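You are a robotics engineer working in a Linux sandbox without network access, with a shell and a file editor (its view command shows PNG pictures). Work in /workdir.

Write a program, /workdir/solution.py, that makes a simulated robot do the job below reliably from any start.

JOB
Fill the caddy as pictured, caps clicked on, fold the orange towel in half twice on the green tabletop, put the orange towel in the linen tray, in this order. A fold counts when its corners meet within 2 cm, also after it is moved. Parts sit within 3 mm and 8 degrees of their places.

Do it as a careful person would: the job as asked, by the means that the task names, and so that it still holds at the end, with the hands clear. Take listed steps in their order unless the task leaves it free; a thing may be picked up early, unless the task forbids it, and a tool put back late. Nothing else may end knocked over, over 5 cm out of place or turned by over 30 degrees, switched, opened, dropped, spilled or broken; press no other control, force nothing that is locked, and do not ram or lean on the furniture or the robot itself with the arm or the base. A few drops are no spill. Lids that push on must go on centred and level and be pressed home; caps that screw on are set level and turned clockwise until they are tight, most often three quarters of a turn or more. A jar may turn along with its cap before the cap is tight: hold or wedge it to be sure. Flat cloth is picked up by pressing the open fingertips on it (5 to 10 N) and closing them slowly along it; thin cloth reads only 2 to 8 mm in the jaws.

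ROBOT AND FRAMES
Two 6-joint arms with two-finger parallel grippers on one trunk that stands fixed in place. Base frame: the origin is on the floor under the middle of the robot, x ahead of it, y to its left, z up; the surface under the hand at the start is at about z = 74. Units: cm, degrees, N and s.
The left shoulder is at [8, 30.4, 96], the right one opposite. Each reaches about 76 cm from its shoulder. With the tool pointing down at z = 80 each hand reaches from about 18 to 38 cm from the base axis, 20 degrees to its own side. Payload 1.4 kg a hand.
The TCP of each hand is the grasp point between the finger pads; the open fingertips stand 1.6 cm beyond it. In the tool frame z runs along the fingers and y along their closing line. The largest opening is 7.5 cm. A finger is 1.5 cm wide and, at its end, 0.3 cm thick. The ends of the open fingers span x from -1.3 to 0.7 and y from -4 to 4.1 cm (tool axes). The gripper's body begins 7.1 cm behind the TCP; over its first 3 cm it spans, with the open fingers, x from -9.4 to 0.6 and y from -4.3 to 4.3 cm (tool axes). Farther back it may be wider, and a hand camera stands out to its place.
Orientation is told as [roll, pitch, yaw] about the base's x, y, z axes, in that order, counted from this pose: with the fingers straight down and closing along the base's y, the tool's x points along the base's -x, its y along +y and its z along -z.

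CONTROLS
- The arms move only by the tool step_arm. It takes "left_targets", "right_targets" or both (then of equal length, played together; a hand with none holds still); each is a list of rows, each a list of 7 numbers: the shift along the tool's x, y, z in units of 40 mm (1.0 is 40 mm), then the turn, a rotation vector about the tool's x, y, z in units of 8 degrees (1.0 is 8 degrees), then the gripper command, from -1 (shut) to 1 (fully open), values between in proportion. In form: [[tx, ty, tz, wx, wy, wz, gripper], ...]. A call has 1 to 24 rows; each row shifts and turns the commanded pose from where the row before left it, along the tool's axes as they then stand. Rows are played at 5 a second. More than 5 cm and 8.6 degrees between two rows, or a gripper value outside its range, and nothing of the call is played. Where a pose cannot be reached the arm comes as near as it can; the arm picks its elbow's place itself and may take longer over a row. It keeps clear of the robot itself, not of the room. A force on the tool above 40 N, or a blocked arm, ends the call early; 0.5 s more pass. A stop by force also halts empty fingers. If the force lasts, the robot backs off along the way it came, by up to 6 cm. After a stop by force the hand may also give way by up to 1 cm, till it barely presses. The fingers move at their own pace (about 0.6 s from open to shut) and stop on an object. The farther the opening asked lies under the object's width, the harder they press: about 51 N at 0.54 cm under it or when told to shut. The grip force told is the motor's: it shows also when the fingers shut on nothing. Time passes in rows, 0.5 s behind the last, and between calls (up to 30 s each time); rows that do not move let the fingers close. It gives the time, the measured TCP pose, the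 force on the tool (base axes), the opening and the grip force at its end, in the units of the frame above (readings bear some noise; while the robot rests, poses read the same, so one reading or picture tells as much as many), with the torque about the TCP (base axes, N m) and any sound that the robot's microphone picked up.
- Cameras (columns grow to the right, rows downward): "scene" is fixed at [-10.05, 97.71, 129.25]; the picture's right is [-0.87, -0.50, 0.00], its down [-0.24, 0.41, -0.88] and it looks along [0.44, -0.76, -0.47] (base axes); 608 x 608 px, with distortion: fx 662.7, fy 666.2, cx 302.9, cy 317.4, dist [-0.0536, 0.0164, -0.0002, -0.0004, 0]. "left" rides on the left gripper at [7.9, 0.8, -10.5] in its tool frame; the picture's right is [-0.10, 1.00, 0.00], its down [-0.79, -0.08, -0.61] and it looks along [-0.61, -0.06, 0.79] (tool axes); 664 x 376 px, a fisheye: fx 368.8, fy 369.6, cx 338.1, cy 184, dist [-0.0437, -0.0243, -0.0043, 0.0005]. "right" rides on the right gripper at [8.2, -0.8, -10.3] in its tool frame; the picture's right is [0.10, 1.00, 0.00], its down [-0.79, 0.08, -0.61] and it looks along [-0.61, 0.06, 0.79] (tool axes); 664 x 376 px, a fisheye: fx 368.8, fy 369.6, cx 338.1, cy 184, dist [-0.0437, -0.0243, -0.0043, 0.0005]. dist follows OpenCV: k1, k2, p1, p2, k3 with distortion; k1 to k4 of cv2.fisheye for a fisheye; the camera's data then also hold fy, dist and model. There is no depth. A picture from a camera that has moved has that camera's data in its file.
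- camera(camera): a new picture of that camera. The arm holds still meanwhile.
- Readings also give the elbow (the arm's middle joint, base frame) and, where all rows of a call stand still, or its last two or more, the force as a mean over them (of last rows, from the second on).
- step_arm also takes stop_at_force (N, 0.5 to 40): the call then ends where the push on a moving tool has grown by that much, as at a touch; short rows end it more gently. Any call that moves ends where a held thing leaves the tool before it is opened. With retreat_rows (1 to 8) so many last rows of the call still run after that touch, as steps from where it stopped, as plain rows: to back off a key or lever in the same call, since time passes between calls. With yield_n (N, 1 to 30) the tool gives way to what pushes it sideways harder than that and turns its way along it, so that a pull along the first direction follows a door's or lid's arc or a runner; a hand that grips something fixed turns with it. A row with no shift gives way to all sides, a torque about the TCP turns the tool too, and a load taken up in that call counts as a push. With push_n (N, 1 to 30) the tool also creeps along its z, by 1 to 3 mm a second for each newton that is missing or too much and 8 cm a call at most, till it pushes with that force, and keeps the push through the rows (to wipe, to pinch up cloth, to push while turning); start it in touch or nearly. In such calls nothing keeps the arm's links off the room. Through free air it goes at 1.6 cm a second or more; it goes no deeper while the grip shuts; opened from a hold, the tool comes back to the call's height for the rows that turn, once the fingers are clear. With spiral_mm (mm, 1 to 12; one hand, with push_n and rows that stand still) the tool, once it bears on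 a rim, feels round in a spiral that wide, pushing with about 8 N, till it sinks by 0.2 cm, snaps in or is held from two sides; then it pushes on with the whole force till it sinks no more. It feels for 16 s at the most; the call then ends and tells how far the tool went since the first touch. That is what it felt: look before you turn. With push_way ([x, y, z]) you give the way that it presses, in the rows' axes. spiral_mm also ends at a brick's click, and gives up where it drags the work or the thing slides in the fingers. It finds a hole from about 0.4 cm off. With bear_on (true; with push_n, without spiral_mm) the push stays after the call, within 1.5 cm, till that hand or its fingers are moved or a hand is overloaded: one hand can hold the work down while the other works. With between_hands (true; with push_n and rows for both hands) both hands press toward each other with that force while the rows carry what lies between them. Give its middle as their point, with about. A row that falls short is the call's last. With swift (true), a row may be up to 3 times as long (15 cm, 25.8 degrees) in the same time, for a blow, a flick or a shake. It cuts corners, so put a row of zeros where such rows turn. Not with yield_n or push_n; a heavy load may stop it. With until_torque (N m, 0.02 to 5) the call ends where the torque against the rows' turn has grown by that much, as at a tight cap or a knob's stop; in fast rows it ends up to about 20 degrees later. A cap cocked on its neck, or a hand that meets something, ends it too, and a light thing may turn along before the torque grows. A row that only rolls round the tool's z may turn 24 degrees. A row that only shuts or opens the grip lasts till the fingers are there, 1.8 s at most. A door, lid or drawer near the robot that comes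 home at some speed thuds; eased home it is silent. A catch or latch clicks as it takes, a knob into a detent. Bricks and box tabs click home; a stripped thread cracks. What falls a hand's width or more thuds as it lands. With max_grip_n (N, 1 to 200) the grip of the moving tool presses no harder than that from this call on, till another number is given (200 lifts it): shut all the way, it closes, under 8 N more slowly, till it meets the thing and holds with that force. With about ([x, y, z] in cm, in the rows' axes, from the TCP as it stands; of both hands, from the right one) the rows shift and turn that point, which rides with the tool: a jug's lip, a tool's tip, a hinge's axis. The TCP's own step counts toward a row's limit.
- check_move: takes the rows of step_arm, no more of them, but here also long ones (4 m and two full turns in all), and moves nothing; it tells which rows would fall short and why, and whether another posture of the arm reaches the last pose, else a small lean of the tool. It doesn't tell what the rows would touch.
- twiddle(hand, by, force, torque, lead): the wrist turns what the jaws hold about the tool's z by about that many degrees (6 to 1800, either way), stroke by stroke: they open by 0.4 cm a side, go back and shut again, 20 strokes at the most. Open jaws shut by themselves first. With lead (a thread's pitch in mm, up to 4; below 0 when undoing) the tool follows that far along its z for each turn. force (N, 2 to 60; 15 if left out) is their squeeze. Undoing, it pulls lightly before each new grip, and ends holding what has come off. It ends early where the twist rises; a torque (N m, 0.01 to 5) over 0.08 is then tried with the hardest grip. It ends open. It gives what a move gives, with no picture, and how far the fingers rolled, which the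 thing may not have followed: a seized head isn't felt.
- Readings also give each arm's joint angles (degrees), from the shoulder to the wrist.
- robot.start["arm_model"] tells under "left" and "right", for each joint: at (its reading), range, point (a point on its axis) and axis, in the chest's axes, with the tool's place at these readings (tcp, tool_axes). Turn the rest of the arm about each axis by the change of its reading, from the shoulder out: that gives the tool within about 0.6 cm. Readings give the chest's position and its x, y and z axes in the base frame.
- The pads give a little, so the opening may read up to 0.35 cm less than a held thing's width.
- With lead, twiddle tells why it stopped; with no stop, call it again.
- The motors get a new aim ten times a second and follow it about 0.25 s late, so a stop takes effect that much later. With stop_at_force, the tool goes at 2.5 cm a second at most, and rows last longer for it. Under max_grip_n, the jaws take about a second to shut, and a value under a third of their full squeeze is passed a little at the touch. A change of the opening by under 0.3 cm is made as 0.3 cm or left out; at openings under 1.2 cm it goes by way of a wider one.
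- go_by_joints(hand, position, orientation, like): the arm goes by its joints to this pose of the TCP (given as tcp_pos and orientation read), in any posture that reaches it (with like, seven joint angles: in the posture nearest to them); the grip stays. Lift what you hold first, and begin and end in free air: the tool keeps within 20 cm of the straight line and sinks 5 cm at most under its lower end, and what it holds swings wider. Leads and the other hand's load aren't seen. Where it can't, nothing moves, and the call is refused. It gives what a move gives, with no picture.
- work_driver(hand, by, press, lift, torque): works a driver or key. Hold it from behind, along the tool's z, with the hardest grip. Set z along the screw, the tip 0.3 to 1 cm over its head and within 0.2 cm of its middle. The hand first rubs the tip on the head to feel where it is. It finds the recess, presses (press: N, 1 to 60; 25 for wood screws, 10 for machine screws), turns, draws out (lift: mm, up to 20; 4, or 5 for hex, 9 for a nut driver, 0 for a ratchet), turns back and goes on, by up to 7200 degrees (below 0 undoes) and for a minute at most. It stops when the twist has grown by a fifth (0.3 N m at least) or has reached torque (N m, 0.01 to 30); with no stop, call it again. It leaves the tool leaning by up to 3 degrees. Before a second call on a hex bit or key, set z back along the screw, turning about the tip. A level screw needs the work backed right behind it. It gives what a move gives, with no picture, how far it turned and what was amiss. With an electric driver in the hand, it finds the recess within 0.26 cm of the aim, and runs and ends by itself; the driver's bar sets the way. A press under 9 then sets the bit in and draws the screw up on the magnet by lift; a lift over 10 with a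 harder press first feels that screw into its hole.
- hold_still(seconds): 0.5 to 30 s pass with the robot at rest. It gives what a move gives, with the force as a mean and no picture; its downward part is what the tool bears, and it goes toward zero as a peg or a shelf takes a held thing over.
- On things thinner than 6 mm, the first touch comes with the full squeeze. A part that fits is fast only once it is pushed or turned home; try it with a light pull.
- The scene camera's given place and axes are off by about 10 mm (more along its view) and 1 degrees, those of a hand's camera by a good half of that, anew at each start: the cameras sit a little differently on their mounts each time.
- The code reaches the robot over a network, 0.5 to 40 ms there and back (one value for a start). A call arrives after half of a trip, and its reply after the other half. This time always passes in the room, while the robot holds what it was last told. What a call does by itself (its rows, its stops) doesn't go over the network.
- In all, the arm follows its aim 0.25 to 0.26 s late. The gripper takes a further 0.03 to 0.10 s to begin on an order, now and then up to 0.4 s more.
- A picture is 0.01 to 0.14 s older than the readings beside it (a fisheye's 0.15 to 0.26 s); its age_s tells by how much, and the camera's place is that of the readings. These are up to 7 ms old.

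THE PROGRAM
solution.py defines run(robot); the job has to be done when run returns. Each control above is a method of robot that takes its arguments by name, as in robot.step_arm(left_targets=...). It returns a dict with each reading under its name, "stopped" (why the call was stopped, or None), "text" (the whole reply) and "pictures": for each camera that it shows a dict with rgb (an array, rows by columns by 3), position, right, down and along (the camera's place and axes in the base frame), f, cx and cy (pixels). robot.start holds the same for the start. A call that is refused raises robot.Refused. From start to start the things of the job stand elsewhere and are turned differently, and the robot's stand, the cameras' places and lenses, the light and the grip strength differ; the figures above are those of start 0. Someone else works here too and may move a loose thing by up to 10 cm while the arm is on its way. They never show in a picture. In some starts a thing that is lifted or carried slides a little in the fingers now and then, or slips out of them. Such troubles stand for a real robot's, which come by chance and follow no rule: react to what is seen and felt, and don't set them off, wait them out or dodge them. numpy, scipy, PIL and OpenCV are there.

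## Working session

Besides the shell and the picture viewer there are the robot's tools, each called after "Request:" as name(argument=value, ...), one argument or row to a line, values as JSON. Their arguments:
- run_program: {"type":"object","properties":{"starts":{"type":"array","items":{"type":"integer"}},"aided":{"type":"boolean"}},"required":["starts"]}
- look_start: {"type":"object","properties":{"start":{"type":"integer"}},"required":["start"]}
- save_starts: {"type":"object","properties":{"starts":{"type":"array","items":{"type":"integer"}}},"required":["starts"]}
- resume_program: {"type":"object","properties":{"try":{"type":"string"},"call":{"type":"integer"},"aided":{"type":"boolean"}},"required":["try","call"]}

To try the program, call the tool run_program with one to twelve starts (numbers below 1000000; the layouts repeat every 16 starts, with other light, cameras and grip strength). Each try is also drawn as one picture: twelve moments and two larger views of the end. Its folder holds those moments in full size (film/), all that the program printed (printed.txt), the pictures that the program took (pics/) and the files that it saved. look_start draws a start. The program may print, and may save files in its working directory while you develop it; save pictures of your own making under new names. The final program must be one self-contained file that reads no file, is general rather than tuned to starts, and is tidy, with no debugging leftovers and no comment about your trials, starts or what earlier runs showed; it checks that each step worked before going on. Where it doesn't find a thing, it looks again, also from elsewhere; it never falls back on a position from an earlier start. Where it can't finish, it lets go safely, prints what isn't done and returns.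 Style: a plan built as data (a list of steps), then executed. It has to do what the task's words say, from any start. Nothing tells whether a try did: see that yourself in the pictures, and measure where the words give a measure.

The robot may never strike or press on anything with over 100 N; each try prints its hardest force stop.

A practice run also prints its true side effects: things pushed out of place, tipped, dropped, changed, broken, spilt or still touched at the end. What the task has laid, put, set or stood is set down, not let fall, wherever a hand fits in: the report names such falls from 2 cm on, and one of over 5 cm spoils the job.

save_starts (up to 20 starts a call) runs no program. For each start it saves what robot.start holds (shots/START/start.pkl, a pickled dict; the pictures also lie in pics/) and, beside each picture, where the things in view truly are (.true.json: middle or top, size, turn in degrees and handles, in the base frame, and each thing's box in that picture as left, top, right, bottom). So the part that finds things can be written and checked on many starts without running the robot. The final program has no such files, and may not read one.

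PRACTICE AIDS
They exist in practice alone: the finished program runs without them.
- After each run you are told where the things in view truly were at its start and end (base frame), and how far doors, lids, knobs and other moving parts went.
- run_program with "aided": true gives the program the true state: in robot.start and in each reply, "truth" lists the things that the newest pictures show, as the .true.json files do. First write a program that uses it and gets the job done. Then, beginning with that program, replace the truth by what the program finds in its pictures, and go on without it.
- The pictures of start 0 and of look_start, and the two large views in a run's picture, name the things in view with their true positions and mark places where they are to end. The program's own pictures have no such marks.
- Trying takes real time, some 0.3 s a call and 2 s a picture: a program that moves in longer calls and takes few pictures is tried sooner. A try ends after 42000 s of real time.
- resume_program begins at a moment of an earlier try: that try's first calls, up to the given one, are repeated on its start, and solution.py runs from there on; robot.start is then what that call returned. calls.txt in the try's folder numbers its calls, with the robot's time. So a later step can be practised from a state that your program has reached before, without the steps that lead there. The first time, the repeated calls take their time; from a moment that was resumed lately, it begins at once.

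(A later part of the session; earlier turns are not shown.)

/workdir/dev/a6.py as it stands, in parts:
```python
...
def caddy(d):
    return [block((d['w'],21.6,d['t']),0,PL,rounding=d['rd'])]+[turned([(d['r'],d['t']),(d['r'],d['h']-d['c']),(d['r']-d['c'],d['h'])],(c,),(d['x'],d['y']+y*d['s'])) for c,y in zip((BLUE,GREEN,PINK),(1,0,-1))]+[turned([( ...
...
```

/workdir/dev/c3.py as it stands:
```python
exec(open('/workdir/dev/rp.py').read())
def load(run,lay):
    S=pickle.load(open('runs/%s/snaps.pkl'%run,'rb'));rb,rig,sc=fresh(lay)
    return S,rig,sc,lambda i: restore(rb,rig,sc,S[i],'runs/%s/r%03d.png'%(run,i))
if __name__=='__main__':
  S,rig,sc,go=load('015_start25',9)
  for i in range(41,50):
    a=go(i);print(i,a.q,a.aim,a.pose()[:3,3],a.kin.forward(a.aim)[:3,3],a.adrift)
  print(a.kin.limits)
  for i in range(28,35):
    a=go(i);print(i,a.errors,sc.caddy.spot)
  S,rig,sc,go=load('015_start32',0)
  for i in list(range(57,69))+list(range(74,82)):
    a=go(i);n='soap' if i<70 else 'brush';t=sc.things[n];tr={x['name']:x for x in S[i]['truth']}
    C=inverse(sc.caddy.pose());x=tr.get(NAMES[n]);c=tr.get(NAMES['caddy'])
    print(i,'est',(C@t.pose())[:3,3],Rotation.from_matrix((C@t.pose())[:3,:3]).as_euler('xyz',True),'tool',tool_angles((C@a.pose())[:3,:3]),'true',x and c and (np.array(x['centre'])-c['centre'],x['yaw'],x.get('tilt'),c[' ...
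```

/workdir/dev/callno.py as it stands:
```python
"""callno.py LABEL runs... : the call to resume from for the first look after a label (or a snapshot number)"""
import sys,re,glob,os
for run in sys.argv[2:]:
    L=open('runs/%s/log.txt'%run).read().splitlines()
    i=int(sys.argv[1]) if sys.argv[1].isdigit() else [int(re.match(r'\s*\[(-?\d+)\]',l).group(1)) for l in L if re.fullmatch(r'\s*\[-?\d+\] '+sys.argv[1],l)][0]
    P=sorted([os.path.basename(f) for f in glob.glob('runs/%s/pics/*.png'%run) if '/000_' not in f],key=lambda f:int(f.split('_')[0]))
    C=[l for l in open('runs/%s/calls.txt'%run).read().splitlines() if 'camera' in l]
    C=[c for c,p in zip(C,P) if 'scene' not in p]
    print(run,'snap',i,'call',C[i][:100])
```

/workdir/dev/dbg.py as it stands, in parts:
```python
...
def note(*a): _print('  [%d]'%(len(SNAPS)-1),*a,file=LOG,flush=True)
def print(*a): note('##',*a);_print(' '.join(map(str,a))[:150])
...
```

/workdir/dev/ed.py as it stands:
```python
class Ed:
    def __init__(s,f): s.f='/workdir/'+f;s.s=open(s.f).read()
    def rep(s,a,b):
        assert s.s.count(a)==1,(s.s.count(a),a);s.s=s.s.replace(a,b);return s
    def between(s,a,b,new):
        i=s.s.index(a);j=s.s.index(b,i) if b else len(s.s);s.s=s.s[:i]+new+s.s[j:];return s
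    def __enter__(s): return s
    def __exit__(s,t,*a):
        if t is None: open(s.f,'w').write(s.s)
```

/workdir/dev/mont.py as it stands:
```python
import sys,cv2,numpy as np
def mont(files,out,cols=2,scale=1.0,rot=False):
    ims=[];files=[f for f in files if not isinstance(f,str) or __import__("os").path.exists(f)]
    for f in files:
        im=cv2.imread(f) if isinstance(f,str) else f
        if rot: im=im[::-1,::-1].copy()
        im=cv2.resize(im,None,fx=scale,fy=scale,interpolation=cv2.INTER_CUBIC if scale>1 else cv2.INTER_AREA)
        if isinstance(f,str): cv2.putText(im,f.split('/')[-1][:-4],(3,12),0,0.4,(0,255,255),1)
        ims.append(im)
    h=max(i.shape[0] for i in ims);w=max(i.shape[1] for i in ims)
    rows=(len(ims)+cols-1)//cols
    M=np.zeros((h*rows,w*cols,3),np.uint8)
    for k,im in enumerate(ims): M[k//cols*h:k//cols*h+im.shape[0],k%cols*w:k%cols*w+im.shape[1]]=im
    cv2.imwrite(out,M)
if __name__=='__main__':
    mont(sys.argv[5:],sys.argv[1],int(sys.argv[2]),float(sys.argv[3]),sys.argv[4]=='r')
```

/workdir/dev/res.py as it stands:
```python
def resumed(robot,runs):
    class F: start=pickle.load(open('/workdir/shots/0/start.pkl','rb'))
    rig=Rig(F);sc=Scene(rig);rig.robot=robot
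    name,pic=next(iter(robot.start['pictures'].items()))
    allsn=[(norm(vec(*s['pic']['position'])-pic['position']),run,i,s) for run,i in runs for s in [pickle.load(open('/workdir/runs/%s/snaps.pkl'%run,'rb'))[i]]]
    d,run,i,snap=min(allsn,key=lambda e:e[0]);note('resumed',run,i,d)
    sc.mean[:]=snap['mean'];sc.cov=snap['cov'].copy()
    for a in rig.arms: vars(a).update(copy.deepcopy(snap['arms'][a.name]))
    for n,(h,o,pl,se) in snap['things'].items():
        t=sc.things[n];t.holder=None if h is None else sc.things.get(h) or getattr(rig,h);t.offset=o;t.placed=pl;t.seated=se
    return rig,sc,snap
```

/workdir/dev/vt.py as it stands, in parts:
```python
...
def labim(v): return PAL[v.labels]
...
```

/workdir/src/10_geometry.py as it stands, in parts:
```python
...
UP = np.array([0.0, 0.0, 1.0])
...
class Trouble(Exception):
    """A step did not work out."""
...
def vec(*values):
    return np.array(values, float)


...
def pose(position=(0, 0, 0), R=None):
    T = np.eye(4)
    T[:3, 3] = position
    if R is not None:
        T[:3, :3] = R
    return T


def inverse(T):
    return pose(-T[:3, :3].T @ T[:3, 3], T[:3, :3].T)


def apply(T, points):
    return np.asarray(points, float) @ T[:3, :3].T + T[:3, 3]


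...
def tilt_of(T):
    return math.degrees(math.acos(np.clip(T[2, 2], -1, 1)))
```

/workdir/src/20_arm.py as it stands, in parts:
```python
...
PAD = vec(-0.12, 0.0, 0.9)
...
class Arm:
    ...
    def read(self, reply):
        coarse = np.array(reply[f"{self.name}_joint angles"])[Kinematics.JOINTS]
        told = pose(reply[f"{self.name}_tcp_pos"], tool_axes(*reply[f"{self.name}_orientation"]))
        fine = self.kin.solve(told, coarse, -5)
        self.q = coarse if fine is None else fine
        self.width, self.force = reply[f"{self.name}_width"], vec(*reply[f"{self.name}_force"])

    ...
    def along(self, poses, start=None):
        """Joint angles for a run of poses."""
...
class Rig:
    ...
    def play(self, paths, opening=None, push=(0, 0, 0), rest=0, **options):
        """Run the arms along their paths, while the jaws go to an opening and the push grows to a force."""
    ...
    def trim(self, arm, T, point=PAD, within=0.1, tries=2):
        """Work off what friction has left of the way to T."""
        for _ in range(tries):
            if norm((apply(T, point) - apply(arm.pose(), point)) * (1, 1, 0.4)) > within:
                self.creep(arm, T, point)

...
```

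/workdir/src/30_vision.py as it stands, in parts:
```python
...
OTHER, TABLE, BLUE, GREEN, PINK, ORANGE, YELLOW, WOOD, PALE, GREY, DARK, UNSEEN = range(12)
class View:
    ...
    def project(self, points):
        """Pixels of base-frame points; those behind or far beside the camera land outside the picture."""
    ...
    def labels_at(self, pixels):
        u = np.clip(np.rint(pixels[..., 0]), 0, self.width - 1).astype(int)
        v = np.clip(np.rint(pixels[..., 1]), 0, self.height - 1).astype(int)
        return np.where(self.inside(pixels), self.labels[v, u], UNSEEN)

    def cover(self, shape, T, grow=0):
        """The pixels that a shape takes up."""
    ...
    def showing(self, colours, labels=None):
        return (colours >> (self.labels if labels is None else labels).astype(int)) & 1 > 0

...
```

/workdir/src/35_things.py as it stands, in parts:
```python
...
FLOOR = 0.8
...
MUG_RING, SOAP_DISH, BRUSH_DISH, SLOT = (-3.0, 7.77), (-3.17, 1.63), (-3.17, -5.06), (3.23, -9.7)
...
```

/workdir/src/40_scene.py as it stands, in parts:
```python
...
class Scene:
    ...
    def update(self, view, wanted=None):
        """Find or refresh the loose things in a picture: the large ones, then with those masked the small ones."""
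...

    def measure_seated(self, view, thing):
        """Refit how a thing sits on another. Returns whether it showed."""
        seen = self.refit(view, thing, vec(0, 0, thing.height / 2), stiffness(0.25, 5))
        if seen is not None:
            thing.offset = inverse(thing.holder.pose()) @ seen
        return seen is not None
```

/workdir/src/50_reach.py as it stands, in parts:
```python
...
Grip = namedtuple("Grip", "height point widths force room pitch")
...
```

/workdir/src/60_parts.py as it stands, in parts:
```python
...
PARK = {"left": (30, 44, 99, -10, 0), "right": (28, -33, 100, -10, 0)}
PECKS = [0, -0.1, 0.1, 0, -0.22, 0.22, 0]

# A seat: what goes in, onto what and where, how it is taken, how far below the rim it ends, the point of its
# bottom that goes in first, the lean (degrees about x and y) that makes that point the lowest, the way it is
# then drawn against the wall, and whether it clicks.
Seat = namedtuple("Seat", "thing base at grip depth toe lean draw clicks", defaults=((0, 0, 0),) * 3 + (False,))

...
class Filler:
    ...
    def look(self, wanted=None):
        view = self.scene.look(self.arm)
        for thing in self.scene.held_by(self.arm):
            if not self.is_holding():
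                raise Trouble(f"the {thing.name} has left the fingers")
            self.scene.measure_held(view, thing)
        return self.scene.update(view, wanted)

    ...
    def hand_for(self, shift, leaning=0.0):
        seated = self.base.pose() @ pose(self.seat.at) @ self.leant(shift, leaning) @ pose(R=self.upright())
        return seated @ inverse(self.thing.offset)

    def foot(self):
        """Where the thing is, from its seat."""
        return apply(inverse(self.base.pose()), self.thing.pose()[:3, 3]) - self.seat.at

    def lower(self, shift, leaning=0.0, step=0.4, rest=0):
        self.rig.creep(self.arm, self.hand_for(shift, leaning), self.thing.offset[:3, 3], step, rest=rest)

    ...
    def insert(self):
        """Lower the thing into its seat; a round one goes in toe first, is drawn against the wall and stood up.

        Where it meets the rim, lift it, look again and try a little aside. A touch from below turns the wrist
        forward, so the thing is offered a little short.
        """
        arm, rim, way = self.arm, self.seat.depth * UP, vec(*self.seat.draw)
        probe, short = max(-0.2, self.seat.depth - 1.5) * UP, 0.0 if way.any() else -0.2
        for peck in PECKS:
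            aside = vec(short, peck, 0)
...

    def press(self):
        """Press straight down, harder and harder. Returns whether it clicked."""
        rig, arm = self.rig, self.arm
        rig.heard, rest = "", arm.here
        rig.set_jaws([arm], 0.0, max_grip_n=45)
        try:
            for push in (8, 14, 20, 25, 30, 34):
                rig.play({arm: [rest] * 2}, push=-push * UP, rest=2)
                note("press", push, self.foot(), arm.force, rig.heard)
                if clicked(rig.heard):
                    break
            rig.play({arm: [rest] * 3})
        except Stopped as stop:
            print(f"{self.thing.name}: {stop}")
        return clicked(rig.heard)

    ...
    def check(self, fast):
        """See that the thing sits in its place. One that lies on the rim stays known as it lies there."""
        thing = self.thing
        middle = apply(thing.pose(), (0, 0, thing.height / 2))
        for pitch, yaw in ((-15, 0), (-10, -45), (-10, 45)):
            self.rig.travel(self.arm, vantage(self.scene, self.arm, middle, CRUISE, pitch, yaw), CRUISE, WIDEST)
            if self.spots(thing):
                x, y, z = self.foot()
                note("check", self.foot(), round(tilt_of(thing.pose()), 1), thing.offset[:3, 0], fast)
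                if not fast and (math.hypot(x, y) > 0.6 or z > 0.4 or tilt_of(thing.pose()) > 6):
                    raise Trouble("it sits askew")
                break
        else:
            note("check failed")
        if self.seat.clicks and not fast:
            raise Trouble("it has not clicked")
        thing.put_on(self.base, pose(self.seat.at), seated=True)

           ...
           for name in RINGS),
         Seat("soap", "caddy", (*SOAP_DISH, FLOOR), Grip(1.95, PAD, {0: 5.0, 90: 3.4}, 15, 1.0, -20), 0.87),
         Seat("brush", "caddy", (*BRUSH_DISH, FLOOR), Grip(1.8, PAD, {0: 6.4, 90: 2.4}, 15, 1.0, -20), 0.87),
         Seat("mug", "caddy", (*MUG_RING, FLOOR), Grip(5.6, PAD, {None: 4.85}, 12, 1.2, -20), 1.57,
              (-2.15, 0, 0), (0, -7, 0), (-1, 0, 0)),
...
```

```bash
cd /workdir; cat runs/019_start32/log.txt runs/020_start28/log.txt | sed 's/  */ /g' | grep -v bring | cut -c1-170
```

```text
 [-1] resumed 018_start32 65 0.022360679774999802
 [-1] soap
 [2] took 4.97 [2.26 0.41 0.9 ] [ 0.62 -29.87 0.08] [ 0. -30. -0.93] [-0.16 -0.06 -0.21]
 [6] A [-0.12 0.02 1. ] [-0.06 0.04 0.09] seen [-0.06 0.02 0.11] 0.3 [-0.1 0.7 2.9] TRUE [-0.03 -0.03 0.1 ] 1 2
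 [8] B [0.22 0.01 1.45] [-0.16 -0. 0.08] seen [-0.1 0.01 0.11] 0.2 [-4.3 0.2 1.5] TRUE [-0.03 -0.03 0.1 ] 1 2
 [10] C [ 0.19 -0.17 1.76] [-0.05 0.04 0.01] seen [-0.01 0.06 0.04] 0.2 [-4. -0.6 2.1] TRUE [-0.03 0.07 0.1 ] 1 1
 [12] A [-0.11 0.03 0.94] [-0.14 0.05 0.17] seen [-0.13 0.03 0.17] 0.8 [-2.6 0.3 1.3] TRUE [-0.13 -0.03 0.2 ] 1 2
 [14] B [0.22 0.12 1.61] [-0.1 -0.04 0.02] seen [-0.06 -0.01 0.05] 0.2 [-5.3 0. 2.5] TRUE [-0.03 -0.03 0.1 ] 1 1
 [16] C [ 0.25 -0.22 1.85] [-0.14 0.07 -0.01] seen [-0.06 0.11 0.04] 0.1 [-3.8 0.3 4.1] TRUE [-0.03 0.07 0. ] 1 1
 [18] peck [-0.2 0. 0. ] [-0.18 0.07 1.16] [-0.1 0.03 0.03] seen [-0.08 0. 0.05] 0.6 [-2.1 0.6 5.8]
 [19] check [-0.01 0.03 -0.11] 0.1 [ 1. -0. 0.] False
 [19] TRUE [-0.13 -0.03 0. ] 0 0
 [19] brush
 [22] took 6.32 [4.41 0.3 1.67] [ -0.69 -24.55 -58.12] [ -0. -25. -0.95] [-0.06 0.21 -0.1 ]
 [26] A [-0.06 -0.1 1.06] [-0.02 -0.03 0.12] seen [-0.08 -0.07 0.09] 0.2 [1. 0. 1.5] TRUE [-0.13 -0.04 0.1 ] 0 2
 [28] B [0.26 0.15 1.49] [ 0.04 -0.11 -0.04] seen [ 0.07 -0.06 -0.01] 0.1 [-4.5 0.7 2.5] TRUE [ 0.07 -0.04 -0. ] 0 2
 [30] C [ 0.18 -0.22 1.81] [0.06 0.04 0.07] seen [0.1 0.06 0.1 ] 0.5 [-3.7 0.5 3.9] TRUE [0.07 0.06 0.1 ] 0 1
 [32] A [-0.08 0.04 1.25] [0.01 0.06 0.19] seen [0. 0.06 0.2 ] 0.7 [0.9 1. 2.5] TRUE [-0.03 0.06 0.2 ] -1 1
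 [34] B [ 0.08 -0.06 1.41] [ 0.01 -0.08 0.08] seen [ 0.04 -0.05 0.11] 0.3 [-4. 0. 3.8] TRUE [-0.03 -0.04 0.1 ] 0 1
 [36] C [ 0.03 -0.31 1.71] [-0. 0.07 0.26] seen [0.05 0.09 0.31] 0.5 [-6.4 1. 4.2] TRUE [0.07 0.06 0.3 ] 0 1
 [38] peck [-0.2 0. 0. ] [-0.11 0.04 1.16] [0.03 0.12 0.3 ] seen [0.06 0.1 0.32] 0.7 [-2. -2.4 6.2]
 [41] check failed
 [41] TRUE [-0.03 0.06 -0. ] 0 0
 [-1] resumed 018_start28 72 0.010000000000001563
 [-1] soap
 [2] took 4.93 [1.64 0.41 1.35] [ 0.19 -25.04 92.02] [ 0. -25. 0.62] [ 0. 0.03 -0. ]
 [6] A [-0.09 -0.02 1.03] [ 0.51 -0.07 0.87] seen [ 0.54 -0.07 0.89] 1.6 [-0.7 0.1 5.2] TRUE [ 0.57 -0.03 0.9 ] 0 2
 [8] B [0.33 0.06 1.86] [ 0.01 -0.02 0.09] seen [-0.01 0.02 0.06] 0.1 [-5.1 -0.2 1.5] TRUE [ 0.07 -0.03 0. ] 0 0
 [10] C [ 0.26 -0.17 2.35] [-0.04 0.12 0.14] seen [0.12 0.12 0.02] 0.7 [-3.5 1. 1.8] TRUE [0.07 0.17 0. ] 0 1
 [12] A [-0.09 -0.01 1.28] [-0.18 0.01 0.08] seen [-0.11 -0. 0.09] 0.2 [-0.3 0.5 2.3] TRUE [-0.13 -0.03 0.1 ] 0 1
 [14] B [0.4 0.12 1.92] [-0. -0.06 0.09] seen [ 0.01 -0.01 0.08] 0.3 [-6.1 0.3 1.1] TRUE [ 0.07 -0.03 0. ] 0 1
 [16] C [-0.05 -0.15 1.56] [-0.05 0.14 0.15] seen [-0.08 0.11 0.11] 0.3 [-6.7 1.3 2.5] TRUE [0.07 0.17 0.1 ] 0 1
 [18] peck [-0.2 0. 0. ] [-0.27 -0.09 1.21] [ 0.76 -0.39 0.91] seen [ 0.75 -0.42 1.01] 1.6 [-0.9 1.2 6.1]
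 [20] peck [-0.35 -0.1 0. ] [-0.46 -0.11 1. ] [-0.1 -0.01 0.13] seen [-0.17 -0.06 0.05] 0.3 [1.3 0.5 3.4]
 [21] check [-0.04 0.04 -0.11] 0.9 [ 1. 0.01 -0.02] False
 [21] TRUE [-0.03 -0.03 0. ] 1 0
 [21] brush
 [24] took 2.31 [5.42 1.31 1.49] [ -7.45 -29.83 -5.64] [ -8. -30. 90.69] [0.03 0.02 0.03]
 [25] ## brush: the left hand cannot reach [48.4 16.3 90.6]
 [29] took 6.3 [3.5 0.3 1.61] [ -0.09 -29.69 -95.38] [ 0. -30. 0.82] [-0.12 -0.06 -0.03]
 [33] A [-0.03 -0.06 1.03] [-0.12 0.03 0.2 ] seen [-0.11 0.02 0.21] 0.5 [-0.7 -0.1 2.3] TRUE [-0.03 0.06 0.1 ] 0 1
 [35] B [ 0.19 -0.05 1.46] [-0.08 0.03 0.07] seen [-0.07 0.02 0.04] 0.2 [-4.3 0.6 2.3] TRUE [ 0.07 0.06 -0. ] -1 0
 [37] C [ 0.09 -0.28 2.47] [0.02 0.01 0.04] seen [0.02 0.01 0. ] 0.1 [-5. 1.9 2.3] TRUE [ 0.07 0.06 -0. ] 0 0
 [39] A [-0.06 -0.04 1.24] [-0.05 -0.07 0.12] seen [-0.03 -0.04 0.13] 0.0 [-0.4 -0.5 2.5] TRUE [-0.03 -0.04 0.1 ] 0 3
 [41] B [0.24 0.05 1.41] [-0. 0.02 0. ] seen [ 0.01 0.04 -0.02] 0.1 [-5. 0.5 2.5] TRUE [ 0.07 0.06 -0. ] 0 0
 [43] C [ 0.01 -0.08 1.73] [0.07 0.08 0.06] seen [0.03 0.07 0. ] 0.2 [-4.5 2.3 3.3] TRUE [ 0.07 0.06 -0. ] 0 0
 [45] peck [-0.2 0. 0. ] [-0.25 0.02 1.26] [-0.02 -0.07 0. ] seen [ 0.01 -0.08 0.03] 0.7 [1.1 0.9 3.7]
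 [47] check [ 0.02 -0.13 0.09] 1.5 [ 1. -0.01 0.01] False
 [47] TRUE [ 0.07 -0.04 -0. ] 0 0
```

```bash
cd /workdir && python3 - <<'EOF'
import sys;sys.path.insert(0,'dev')
from ed import Ed
with Ed('src/60_parts.py') as e:
    e.between('         Seat("soap"','         Seat("mug"','''         Seat("soap", "caddy", (*SOAP_DISH, FLOOR), Grip(2.3, PAD, {0: 5.0, 90: 3.4}, 15, 1.0, -28), 0.87,
              (-1.7, 2.5, 0), (-8, -12.5, 0), (-1, 0.7, 0)),
         Seat("brush", "caddy", (*BRUSH_DISH, FLOOR), Grip(2.3, PAD, {0: 6.4, 90: 2.4}, 15, 1.0, -28), 0.87,
              (-1.2, 3.2, 0), (-6.3, -17, 0), (-1, 0.7, 0)),
''')
    e.between('        """Lower the thing into its seat;','    def press','''        """Lower the thing into its seat. It goes in toe first, is drawn against the wall and stood up.

        Where it meets the rim, lift it, look again and try a little aside. A touch from below turns the wrist
        forward, so what is not drawn in is offered a little short.
        """
        arm, rim, way = self.arm, self.seat.depth * UP, vec(*self.seat.draw)
        probe, short = max(-0.1, self.seat.depth - 1.5) * UP, 0.0 if way.any() else -0.2
        for peck in PECKS:
            aside = vec(short, peck, 0)
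            start = aside - 0.38 * way + rim
            self.lower(start + UP, 1, 0.7, rest=2)
            self.look()
            self.lower(start + 0.35 * UP, 1)
            if way.any():
                poses = [self.hand_for(aside + slide * way + rim - dip * UP, lean) for slide, dip, lean in TOE_FIRST]
                self.rig.play({arm: arm.along(poses + [self.hand_for(aside + 0.08 * way + probe)])}, rest=2)
            else:
                self.rig.trim(arm, self.hand_for(start + 0.15 * UP), self.thing.offset[:3, 3], 0.16)
                self.lower(aside + probe, step=0.3, rest=2)
            self.look()
            x, y, z = self.foot()
            note("peck", aside, "seen", self.foot(), round(tilt_of(self.thing.pose()), 1), arm.force)
            sunk = self.seat.depth - z
            if sunk > 0.9 or (sunk > 0.45 and math.hypot(x, y) < 0.5 and tilt_of(self.thing.pose()) < 4):
                if probe[2] > 0:
                    self.lower(vec(x, y, -0.1))
                return
            short = float(np.clip(short - 0.15 * np.sign(x) * (abs(x) > 0.45), -0.5, 0.2))
            self.lower(aside + rim + 1.8 * UP, step=0.8)
        raise Trouble("it does not go in")

''')
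    e.rep('''PECKS = [0, -0.1, 0.1, 0, -0.22, 0.22, 0]
''','''PECKS = [0, -0.1, 0.1, 0, -0.22, 0.22, 0]

# The toe's way in: how far it is drawn past its place, how far it dips under the rim, and the share of the lean.
TOE_FIRST = [(-0.38, 0.1, 1), (-0.33, 0.4, 1), (-0.1, 0.45, 1), (0.13, 0.48, 1), (0.33, 0.5, 1),
             (0.33, 0.55, 0.75), (0.28, 0.62, 0.5), (0.22, 0.7, 0.25), (0.15, 0.82, 0)]
''')
    e.rep('''                if not fast and (math.hypot(x, y) > 0.6 or z > 0.4 or tilt_of(thing.pose()) > 6):''','''                astray = math.hypot(x, y) > 0.35 + 0.3 * self.seat.depth or z > 0.2 + 0.23 * self.seat.depth
                if not fast and (astray or tilt_of(thing.pose()) > 6):''')
with Ed('src/40_scene.py') as e:
    e.rep('''        """Refit how a thing sits on another. Returns whether it showed."""
''','''        """Refit how a thing sits on another. Returns whether it showed."""
        if thing.name == "brush":
            return self.measure_brush(view, thing)
''')
    e.s+='''
    def measure_brush(self, view, brush):
        """The brush's outline is lost in its dish. How high it lies shows by the wood between wall and tufts."""
        dish = self.caddy.pose() @ pose((*BRUSH_DISH, FLOOR))
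        eye = apply(inverse(dish), view.eye)
        heights = np.arange(0.3, 3.5, 0.04)
        face = np.stack(np.meshgrid([-1.2], np.arange(-2.6, 2.7, 0.15), heights), axis=-1)[:, 0]
        wood = view.showing(1 << WOOD | 1 << YELLOW | 1 << ORANGE, view.labels_at(view.project(apply(dish, face))))
        begun = wood.cumsum(axis=1) > 0
        bands = 0.04 * (begun & ((begun & ~wood).cumsum(axis=1) == 0)).sum(axis=1)
        if -eye[0] > 1.5 * abs(eye[1]):
            band = ndimage.minimum_filter1d(bands, 8, mode="mirror").max()
            raised = band - 0.33 - 0.35 * eye[2] / -eye[0]
            note("band", band, raised, eye)
            brush.offset = pose((*BRUSH_DISH, FLOOR + 0.7 * float(np.clip(raised, 0, 1))))
        return (bands > 0.15).mean() > 0.4
'''
EOF
cat > dev/d2.py <<'EOF'
exec(open('/workdir/dev/c3.py').read().split("if __name__")[0])
for run,lay,idx in (('018_start19',3,(88,89,90)),('018_start32',0,(103,104,105)),('018_start25',9,(87,88,89)),('018_start28',12,(126,127,128)),('019_start32',0,(39,40,41)),('020_start28',12,(46,47))):
    S,rig,sc,go=load(run,lay)
    for i in idx:
        a=go(i);v=sc.look(a);t=sc.things['brush'];u=copy.copy(v);u.labels=v.labels.copy();sc.update(v);u.pose=v.pose
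        print(run,i,sc.measure_brush(u,t))
EOF
python3 dev/d2.py
```

```text
  band 1.68 0.9094959973489193 [-18.27  -0.69  22.99]
018_start19 88 True
018_start19 89 True
018_start19 90 True
  band 1.12 0.3515128587345487 [-18.59  -0.08  23.29]
018_start32 103 True
018_start32 104 True
018_start32 105 True
  band 1.32 0.5283316039681929 [-18.22  -0.01  24.04]
018_start25 87 True
018_start25 88 True
018_start25 89 True
018_start28 126 True
018_start28 127 True
018_start28 128 False
  band 0.48 -0.2787784221110012 [-18.84  -0.31  23.08]
019_start32 39 True
019_start32 40 True
019_start32 41 True
  band 1.72 0.9500399775502024 [-18.71  -0.04  23.52]
020_start28 46 True
020_start28 47 True
```

```bash
cd /workdir && cat > dev/d1.py <<'EOF'
exec(open('/workdir/dev/c3.py').read().split("if __name__")[0])
ims=[]
for run,lay,i in (('018_start19',3,88),('018_start32',0,103),('018_start25',9,87),('019_start32',0,39),('020_start28',12,46)):
        S,rig,sc,go=load(run,lay)
        a=go(i);v=sc.look(a);t=sc.things['brush'];c=v.project(apply(sc.caddy.pose(),(*BRUSH_DISH,1.5))).astype(int)
        for im in (v.rgb[...,::-1].astype(np.uint8),labim(v)):
            im=cv2.copyMakeBorder(im,100,100,100,100,0)[c[1]+70:c[1]+130,c[0]+40:c[0]+160][::-1,::-1]
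            ims.append(cv2.resize(im,None,fx=3,fy=3,interpolation=cv2.INTER_NEAREST))
mont(ims,'v/m.png',4)
EOF
python3 dev/d1.py
```

```text
(no output)
```

View /workdir/v/m.png

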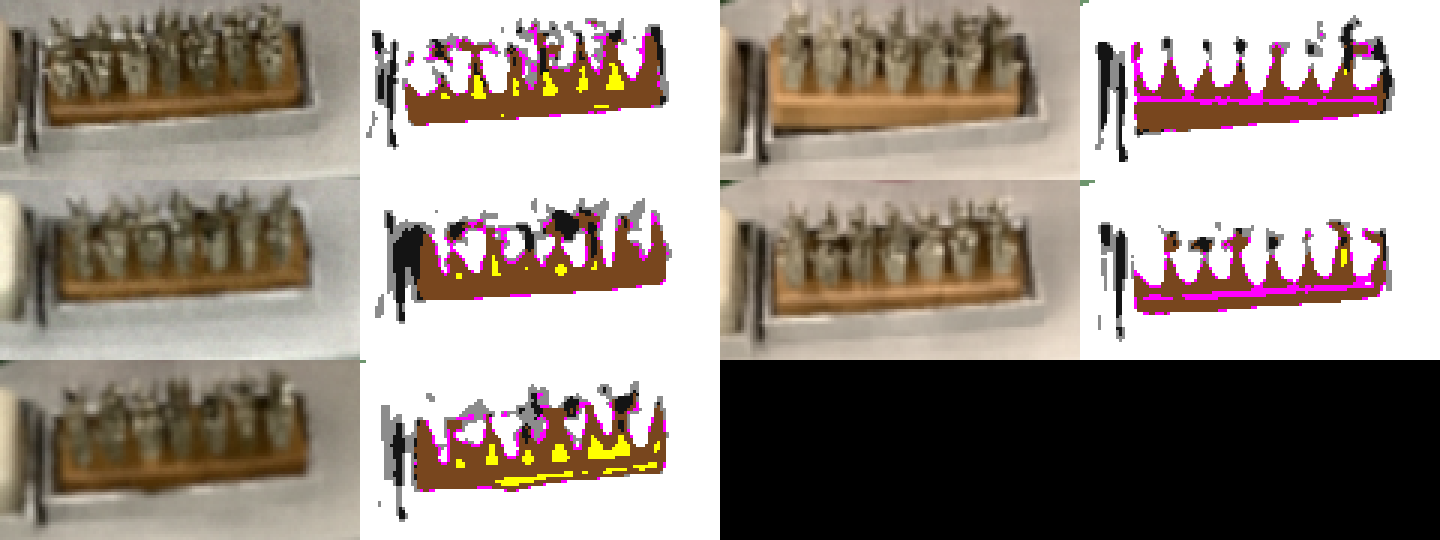

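```bash
cd /workdir && python3 - <<'EOF'
import sys;sys.path.insert(0,'dev')
from ed import Ed
with Ed('src/40_scene.py') as e:
    e.between('''
    def measure_brush''',None,'')
    e.rep('''        if thing.name == "brush":
            return self.measure_brush(view, thing)
''','''        if thing.name == "brush":
            wood = view.showing(1 << WOOD | 1 << YELLOW | 1 << ORANGE)
            inside, around = (wood & view.cover(thing.shape[1:], thing.pose(), grow) for grow in (3, 25))
            return inside.sum() > max(150, 0.9 * around.sum())
''')
with Ed('dev/d2.py') as e: e.rep('measure_brush','measure_seated')
EOF
python3 dev/d2.py | tr '\n' ' '
python3 - <<'EOF'
import json,numpy as np
np.set_printoptions(suppress=True,precision=1,linewidth=200)
for k in range(16):
    T={}
    for c in ('scene','right','left'):
        for t in json.load(open(f'/workdir/shots/{k}/pics/000_{c}.true.json'))['things']: T[t['name']]=t
    t=T['orange towel'];tr=T.get('kit basket');tb=T['green tabletop'];h=T.get('token holder');c=T['shower caddy']
    print(k,'tow',t['centre'][:2],t['top_z'],'own',np.array(t['own_corners']).ravel().reshape(4,3).tolist(),'tray',tr and (tr['top'][:2],tr['yaw']),'front',tb['top'][0]-34,'yr',tb['top'][1]-66,'hold',h and h['centre'][:2],'cad',c['centre'][:2])
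EOF
```

```text
018_start19 88 True 018_start19 89 True 018_start19 90 True 018_start32 103 True 018_start32 104 True 018_start32 105 True 018_start25 87 True 018_start25 88 True 018_start25 89 True 018_start28 126 True 018_start28 127 True 018_start28 128 True 019_start32 39 True 019_start32 40 True 019_start32 41 True 020_start28 46 True 020_start28 47 True 0 tow [40.3, -12.3] 79.9 own [[39.9, -6.4, 74.2], [48.2, -20.5, 74.3], [40.5, -25.2, 75.0], [33.3, 2.5, 74.3]] tray ([37.0, -36.2], -98.0) front 13.0 yr -67.0 hold [28.5, 24.2] cad [45.0, 36.5]
1 tow [41.3, -12.2] 80.3 own [[37.8, -7.5, 74.2], [52.2, -15.1, 74.3], [48.3, -23.4, 74.8], [29.3, -4.9, 74.3]] tray ([41.0, -38.6], -108.0) front 18.0 yr -67.0 hold [32.8, 27.5] cad [50.0, 36.5]
2 tow [43.0, -15.5] 80.4 own [[39.0, -11.4, 74.2], [54.1, -17.4, 74.3], [50.9, -25.7, 75.2], [30.7, -9.9, 74.3]] tray ([50.5, -45.3], -84.0) front 18.0 yr -77.0 hold [45.6, 11.7] cad [50.0, 26.5]
3 tow [49.4, -18.9] 80.2 own [[45.7, -14.4, 74.2], [60.3, -21.5, 74.3], [56.8, -29.7, 74.9], [37.4, -12.3, 74.3]] tray ([37.2, -47.9], -92.0) front 18.0 yr -77.0 hold [31.4, 18.2] cad [50.0, 26.5]
4 tow [44.5, -6.0] 80.9 own [[42.2, -0.8, 74.2], [54.1, -11.9, 74.3], [48.3, -18.4, 74.7], [35.1, 3.6, 74.3]] tray ([50.6, -46.2], -71.0) front 23.0 yr -72.0 hold [50.8, 10.3] cad [55.0, 31.5]Traceback (most recent call last):
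  File "<stdin>", line 7, in <module>
KeyError: 'shower caddy'
```

```bash
cd /workdir && python3 - <<'EOF'
import json,numpy as np
np.set_printoptions(suppress=True,precision=1,linewidth=200)
for k in range(16):
    T={}
    for c in ('scene','right','left'):
        for t in json.load(open(f'/workdir/shots/{k}/pics/000_{c}.true.json'))['things']: T[t['name']]=t
    t=T.get('orange towel');tr=T.get('kit basket');tb=T['green tabletop'];h=T.get('token holder')
    o=np.array(t['own_corners'])-[*t['centre'][:2],74] if t else None
    print(k,t and t['centre'][:2],t and t['top_z'],t and o.round(1).tolist(),'tray',tr and (tr['top'][:2],tr['yaw']),'front',tb['top'][0]-34,'yr',tb['top'][1]-66,'hold',h and h['centre'][:2])
EOF
cat runs/004_start0/solution.py | tail -45; ls runs/004_start0 runs/004_start0/pics | head -60 | tr '\n' ' '
```

```text
0 [40.3, -12.3] 79.9 [[-0.4, 5.9, 0.2], [7.9, -8.2, 0.3], [0.2, -12.9, 1.0], [-7.0, 14.8, 0.3]] tray ([37.0, -36.2], -98.0) front 13.0 yr -67.0 hold [28.5, 24.2]
1 [41.3, -12.2] 80.3 [[-3.5, 4.7, 0.2], [10.9, -2.9, 0.3], [7.0, -11.2, 0.8], [-12.0, 7.3, 0.3]] tray ([41.0, -38.6], -108.0) front 18.0 yr -67.0 hold [32.8, 27.5]
2 [43.0, -15.5] 80.4 [[-4.0, 4.1, 0.2], [11.1, -1.9, 0.3], [7.9, -10.2, 1.2], [-12.3, 5.6, 0.3]] tray ([50.5, -45.3], -84.0) front 18.0 yr -77.0 hold [45.6, 11.7]
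3 [49.4, -18.9] 80.2 [[-3.7, 4.5, 0.2], [10.9, -2.6, 0.3], [7.4, -10.8, 0.9], [-12.0, 6.6, 0.3]] tray ([37.2, -47.9], -92.0) front 18.0 yr -77.0 hold [31.4, 18.2]
4 [44.5, -6.0] 80.9 [[-2.3, 5.2, 0.2], [9.6, -5.9, 0.3], [3.8, -12.4, 0.7], [-9.4, 9.6, 0.3]] tray ([50.6, -46.2], -71.0) front 23.0 yr -72.0 hold [50.8, 10.3]
5 [50.1, -6.4] 80.3 [[-0.8, 5.6, 0.2], [8.4, -7.9, 0.3], [1.0, -12.8, 1.3], [-6.5, 11.3, 0.3]] tray ([39.9, -37.8], -92.0) front 23.0 yr -62.0 hold [42.6, 28.8]
        s.cmd[h]=(p,R);s.grip[h]=g
        return [[float(x) for x in r] for r in out]
    def move(s,h,p,R=None,g=None,step=3.0,turn=7.0,hold=0,**kw):
        R=s.cmd[h][1] if R is None else R
        rows=s.rows(h,p,R,g,step,turn,hold)
        for i in range(0,len(rows),24):
            t=time.time()
            s.last=s.r.step_arm(**{h+'_targets':rows[i:i+24]},**kw)
            s.dt=time.time()-t
            if s.last['stopped']: print('STOPPED',s.last['stopped']);break
        pp,RR=s.pose(h)
        print(f"t={s.last['t']} {h} cmd",np.round(p,2),np.round(to_ori(R),1),'err',np.round(pp-p,2),np.round(np.degrees(rv(RR@R.T)),1),'F',s.last[h+'_force'],'w',s.last[h+'_width'],'q',s.last[h+'_joint angles'],f'rt{s.dt:.1f}',list(s.last.get('pictures',{})))
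        return s.last
    def pic(s,c):
        t=time.time()
        r=s.r.camera(camera=c); s.log.append(r)
        return r
def run(robot):
    b=Bot(robot)
    def tw(r=None):
        for t in (r or b.last)['truth']:
            if t['name']=='orange towel': print('   towel',t['own_corners'],t['top_z'],t['lies_open']);return
    def go(h,p,o,**k):
        b.move(h,p,ori(*o),hold=2,**k); r=b.pic(h); return r
    print(type(robot.start['truth']), str(robot.start['truth'])[:200])
    go('right',[42,-12,95],[0,10,0])
    go('right',[44,-12,88],[0,15,0])
    go('right',[40,-2,85],[0,15,0])
    go('right',[48,-20,85],[0,12,0])
    go('right',[40,-16,86],[0,0,70])
    go('right',[40,-18,92],[0,0,0])
    go('left',[40,-2,92],[0,0,-40])
    go('left',[40,-4,86],[0,0,-70])
    go('left',[34,1,82],[0,0,-50])
    b.move('left',[34,1,78],g=0.0,hold=3)
    r=b.move('left',[34,1,73],step=0.5,stop_at_force=6);print(r['text'][:900])
    b.cmd['left']=b.pose('left')
    r=robot.step_arm(left_targets=[[0,0,0,0,0,0,g] for g in np.linspace(0,-1,8)]+[[0,0,0,0,0,0,-1]]*2,push_n=7);b.last=r;print(r['text'][:900])
    b.grip['left']=-1;b.cmd['left']=b.pose('left')
    b.pic('left');tw(b.pic('scene'))
    b.move('left',[34,1,90]);b.pic('right');tw(b.pic('scene'))
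    b.move('right',[25,-35,105],ori(0,-25,60))
    b.move('left',[38,-3,110],ori(0,-40,-40));b.pic('right');tw(b.pic('scene'))
    b.move('left',[40,-5,135],ori(0,-85,-40));b.pic('right');b.pic('left');tw(b.pic('scene'))
    pickle.dump(b.log,open('log.pkl','wb'))
runs/004_start0: calls.txt film film.png log.pkl pics printed.txt solution.py  runs/004_start0/pics: 000_left.json 000_left.png 000_right.json 000_right.png 000_scene.json 000_scene.png 002_right.json 002_right.png 004_right.json 004_right.png 007_right.json 007_right.png 009_right.json 009_right.png 012_right.json 012_right.png 014_right.json 014_right.png 017_left.json 017_left.png 019_left.json 019_left.png 021_left.json 021_left.png 027_left.json 027_left.png 028_scene.json 028_scene.png 030_right.json 030_right.png 031_scene.json 031_scene.png 034_right.json 034_right.png 035_scene.json 035_scene.png 037_right.json 037_right.png 038_left.json 038_left.png 039_scene.json 039_scene.png Traceback (most recent call last):
  File "<stdin>", line 7, in <module>
KeyError: 'green tabletop'
```

```bash
cd /workdir && python3 - <<'EOF'
import json,numpy as np
np.set_printoptions(suppress=True,precision=1,linewidth=200)
for k in range(6,16):
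    T={}
    for c in ('scene','right','left'):
        for t in json.load(open(f'/workdir/shots/{k}/pics/000_{c}.true.json'))['things']: T[t['name']]=t
    t=T.get('orange towel');tr=T.get('kit basket');tb=T.get('green tabletop');h=T.get('token holder')
    o=np.array(t['own_corners'])-[*t['centre'][:2],74] if t else None
    print(k,t and t['centre'][:2],t and t['top_z'],t and o.round(1).tolist(),'tray',tr and (tr['top'][:2],tr['yaw']),'front',tb and (tb['top'][0]-34,tb['top'][1]-66),'hold',h and h['centre'][:2])
EOF
grep towel runs/004_start0/printed.txt | cut -c1-150; P=runs/004_start0/pics; python3 dev/mont.py v/m.png 3 0.8 r $P/002_right.png $P/004_right.png $P/012_right.png $P/019_left.png $P/021_left.png $P/027_left.png $P/030_right.png $P/034_right.png $P/037_right.png;  python3 dev/mont.py v/m2.png 3 0.8 n $P/031_scene.png $P/035_scene.png $P/039_scene.png
```

```text
6 [48.7, -17.5] 80.2 [[-2.6, 5.2, 0.2], [10.1, -5.0, 0.3], [4.7, -12.1, 1.1], [-10.8, 9.5, 0.3]] tray ([41.6, -56.8], -77.0) front None hold [27.4, 6.6]
7 [54.8, -13.9] 80.1 [[-0.8, 5.8, 0.2], [8.2, -7.9, 0.3], [0.7, -13.0, 1.0], [-7.4, 10.9, 0.3]] tray ([47.6, -45.5], -89.0) front (28.0, -77.0) hold [50.6, 5.9]
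8 [51.4, -10.7] 80.4 [[-3.4, 4.7, 0.2], [10.8, -3.2, 0.3], [6.7, -11.2, 1.0], [-13.4, 8.6, 0.3]] tray ([49.3, -39.5], -96.0) front (23.0, -72.0) hold [43.2, 13.1]
9 [52.8, -15.2] 80.0 [[0.6, 5.8, 0.2], [6.4, -9.5, 0.3], [-1.8, -12.6, 1.4], [-3.7, 12.6, 0.3]] tray ([53.8, -43.5], -77.0) front (28.0, -72.0) hold [41.6, 9.8]
10 [48.4, -9.9] 80.3 [[-0.1, 5.8, 0.2], [7.4, -8.6, 0.3], [-0.4, -12.6, 1.4], [-6.3, 15.2, 0.3]] tray ([56.4, -45.9], -81.0) front (28.0, -67.0) hold [34.5, 15.4]
11 [47.4, -17.4] 80.3 [[-1.6, 5.5, 0.2], [9.5, -6.5, 0.3], [2.8, -12.5, 1.2], [-8.7, 10.2, 0.3]] tray ([51.8, -49.9], -101.0) front (28.0, -72.0) hold [52.6, 10.1]
12 [40.5, -23.9] 80.1 [[-2.9, 5.0, 0.2], [10.4, -4.3, 0.3], [5.5, -11.8, 1.1], [-12.6, 10.5, 0.3]] tray ([46.3, -58.1], -71.0) front (18.0, -82.0) hold [46.9, 1.5]
13 [49.5, -11.0] 80.1 [[-3.8, 4.5, 0.2], [11.0, -2.2, 0.3], [7.5, -10.7, 0.6], [-12.4, 6.4, 0.3]] tray ([43.4, -33.0], -92.0) front (23.0, -67.0) hold [38.5, 24.6]
14 [45.5, -6.3] 80.3 [[-1.8, 5.5, 0.2], [9.4, -6.4, 0.3], [2.8, -12.5, 1.2], [-8.3, 10.2, 0.3]] tray ([42.3, -44.5], -66.0) front (13.0, -67.0) hold [27.7, 15.1]
15 [44.2, -14.5] 80.3 [[-2.1, 5.3, 0.2], [9.9, -5.7, 0.3], [3.9, -12.0, 1.5], [-9.1, 9.4, 0.3]] tray ([50.1, -52.0], -100.0) front (18.0, -72.0) hold [37.5, 20.4]
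   towel [[39.9, -6.4, 74.2], [48.2, -20.5, 74.3], [40.5, -25.2, 75.0], [33.5, 2.7, 74.3]] 79.9 0.26
   towel [[39.9, -6.4, 74.2], [48.2, -20.5, 74.3], [40.5, -25.2, 75.0], [33.5, 2.7, 74.3]] 79.9 0.26
   towel [[39.9, -6.4, 74.2], [48.2, -20.5, 74.3], [40.5, -25.2, 75.0], [33.5, 2.7, 74.3]] 79.9 0.26
   towel [[39.9, -6.4, 74.2], [48.2, -20.5, 74.3], [40.5, -25.2, 75.0], [33.5, 2.7, 74.3]] 79.9 0.26
```

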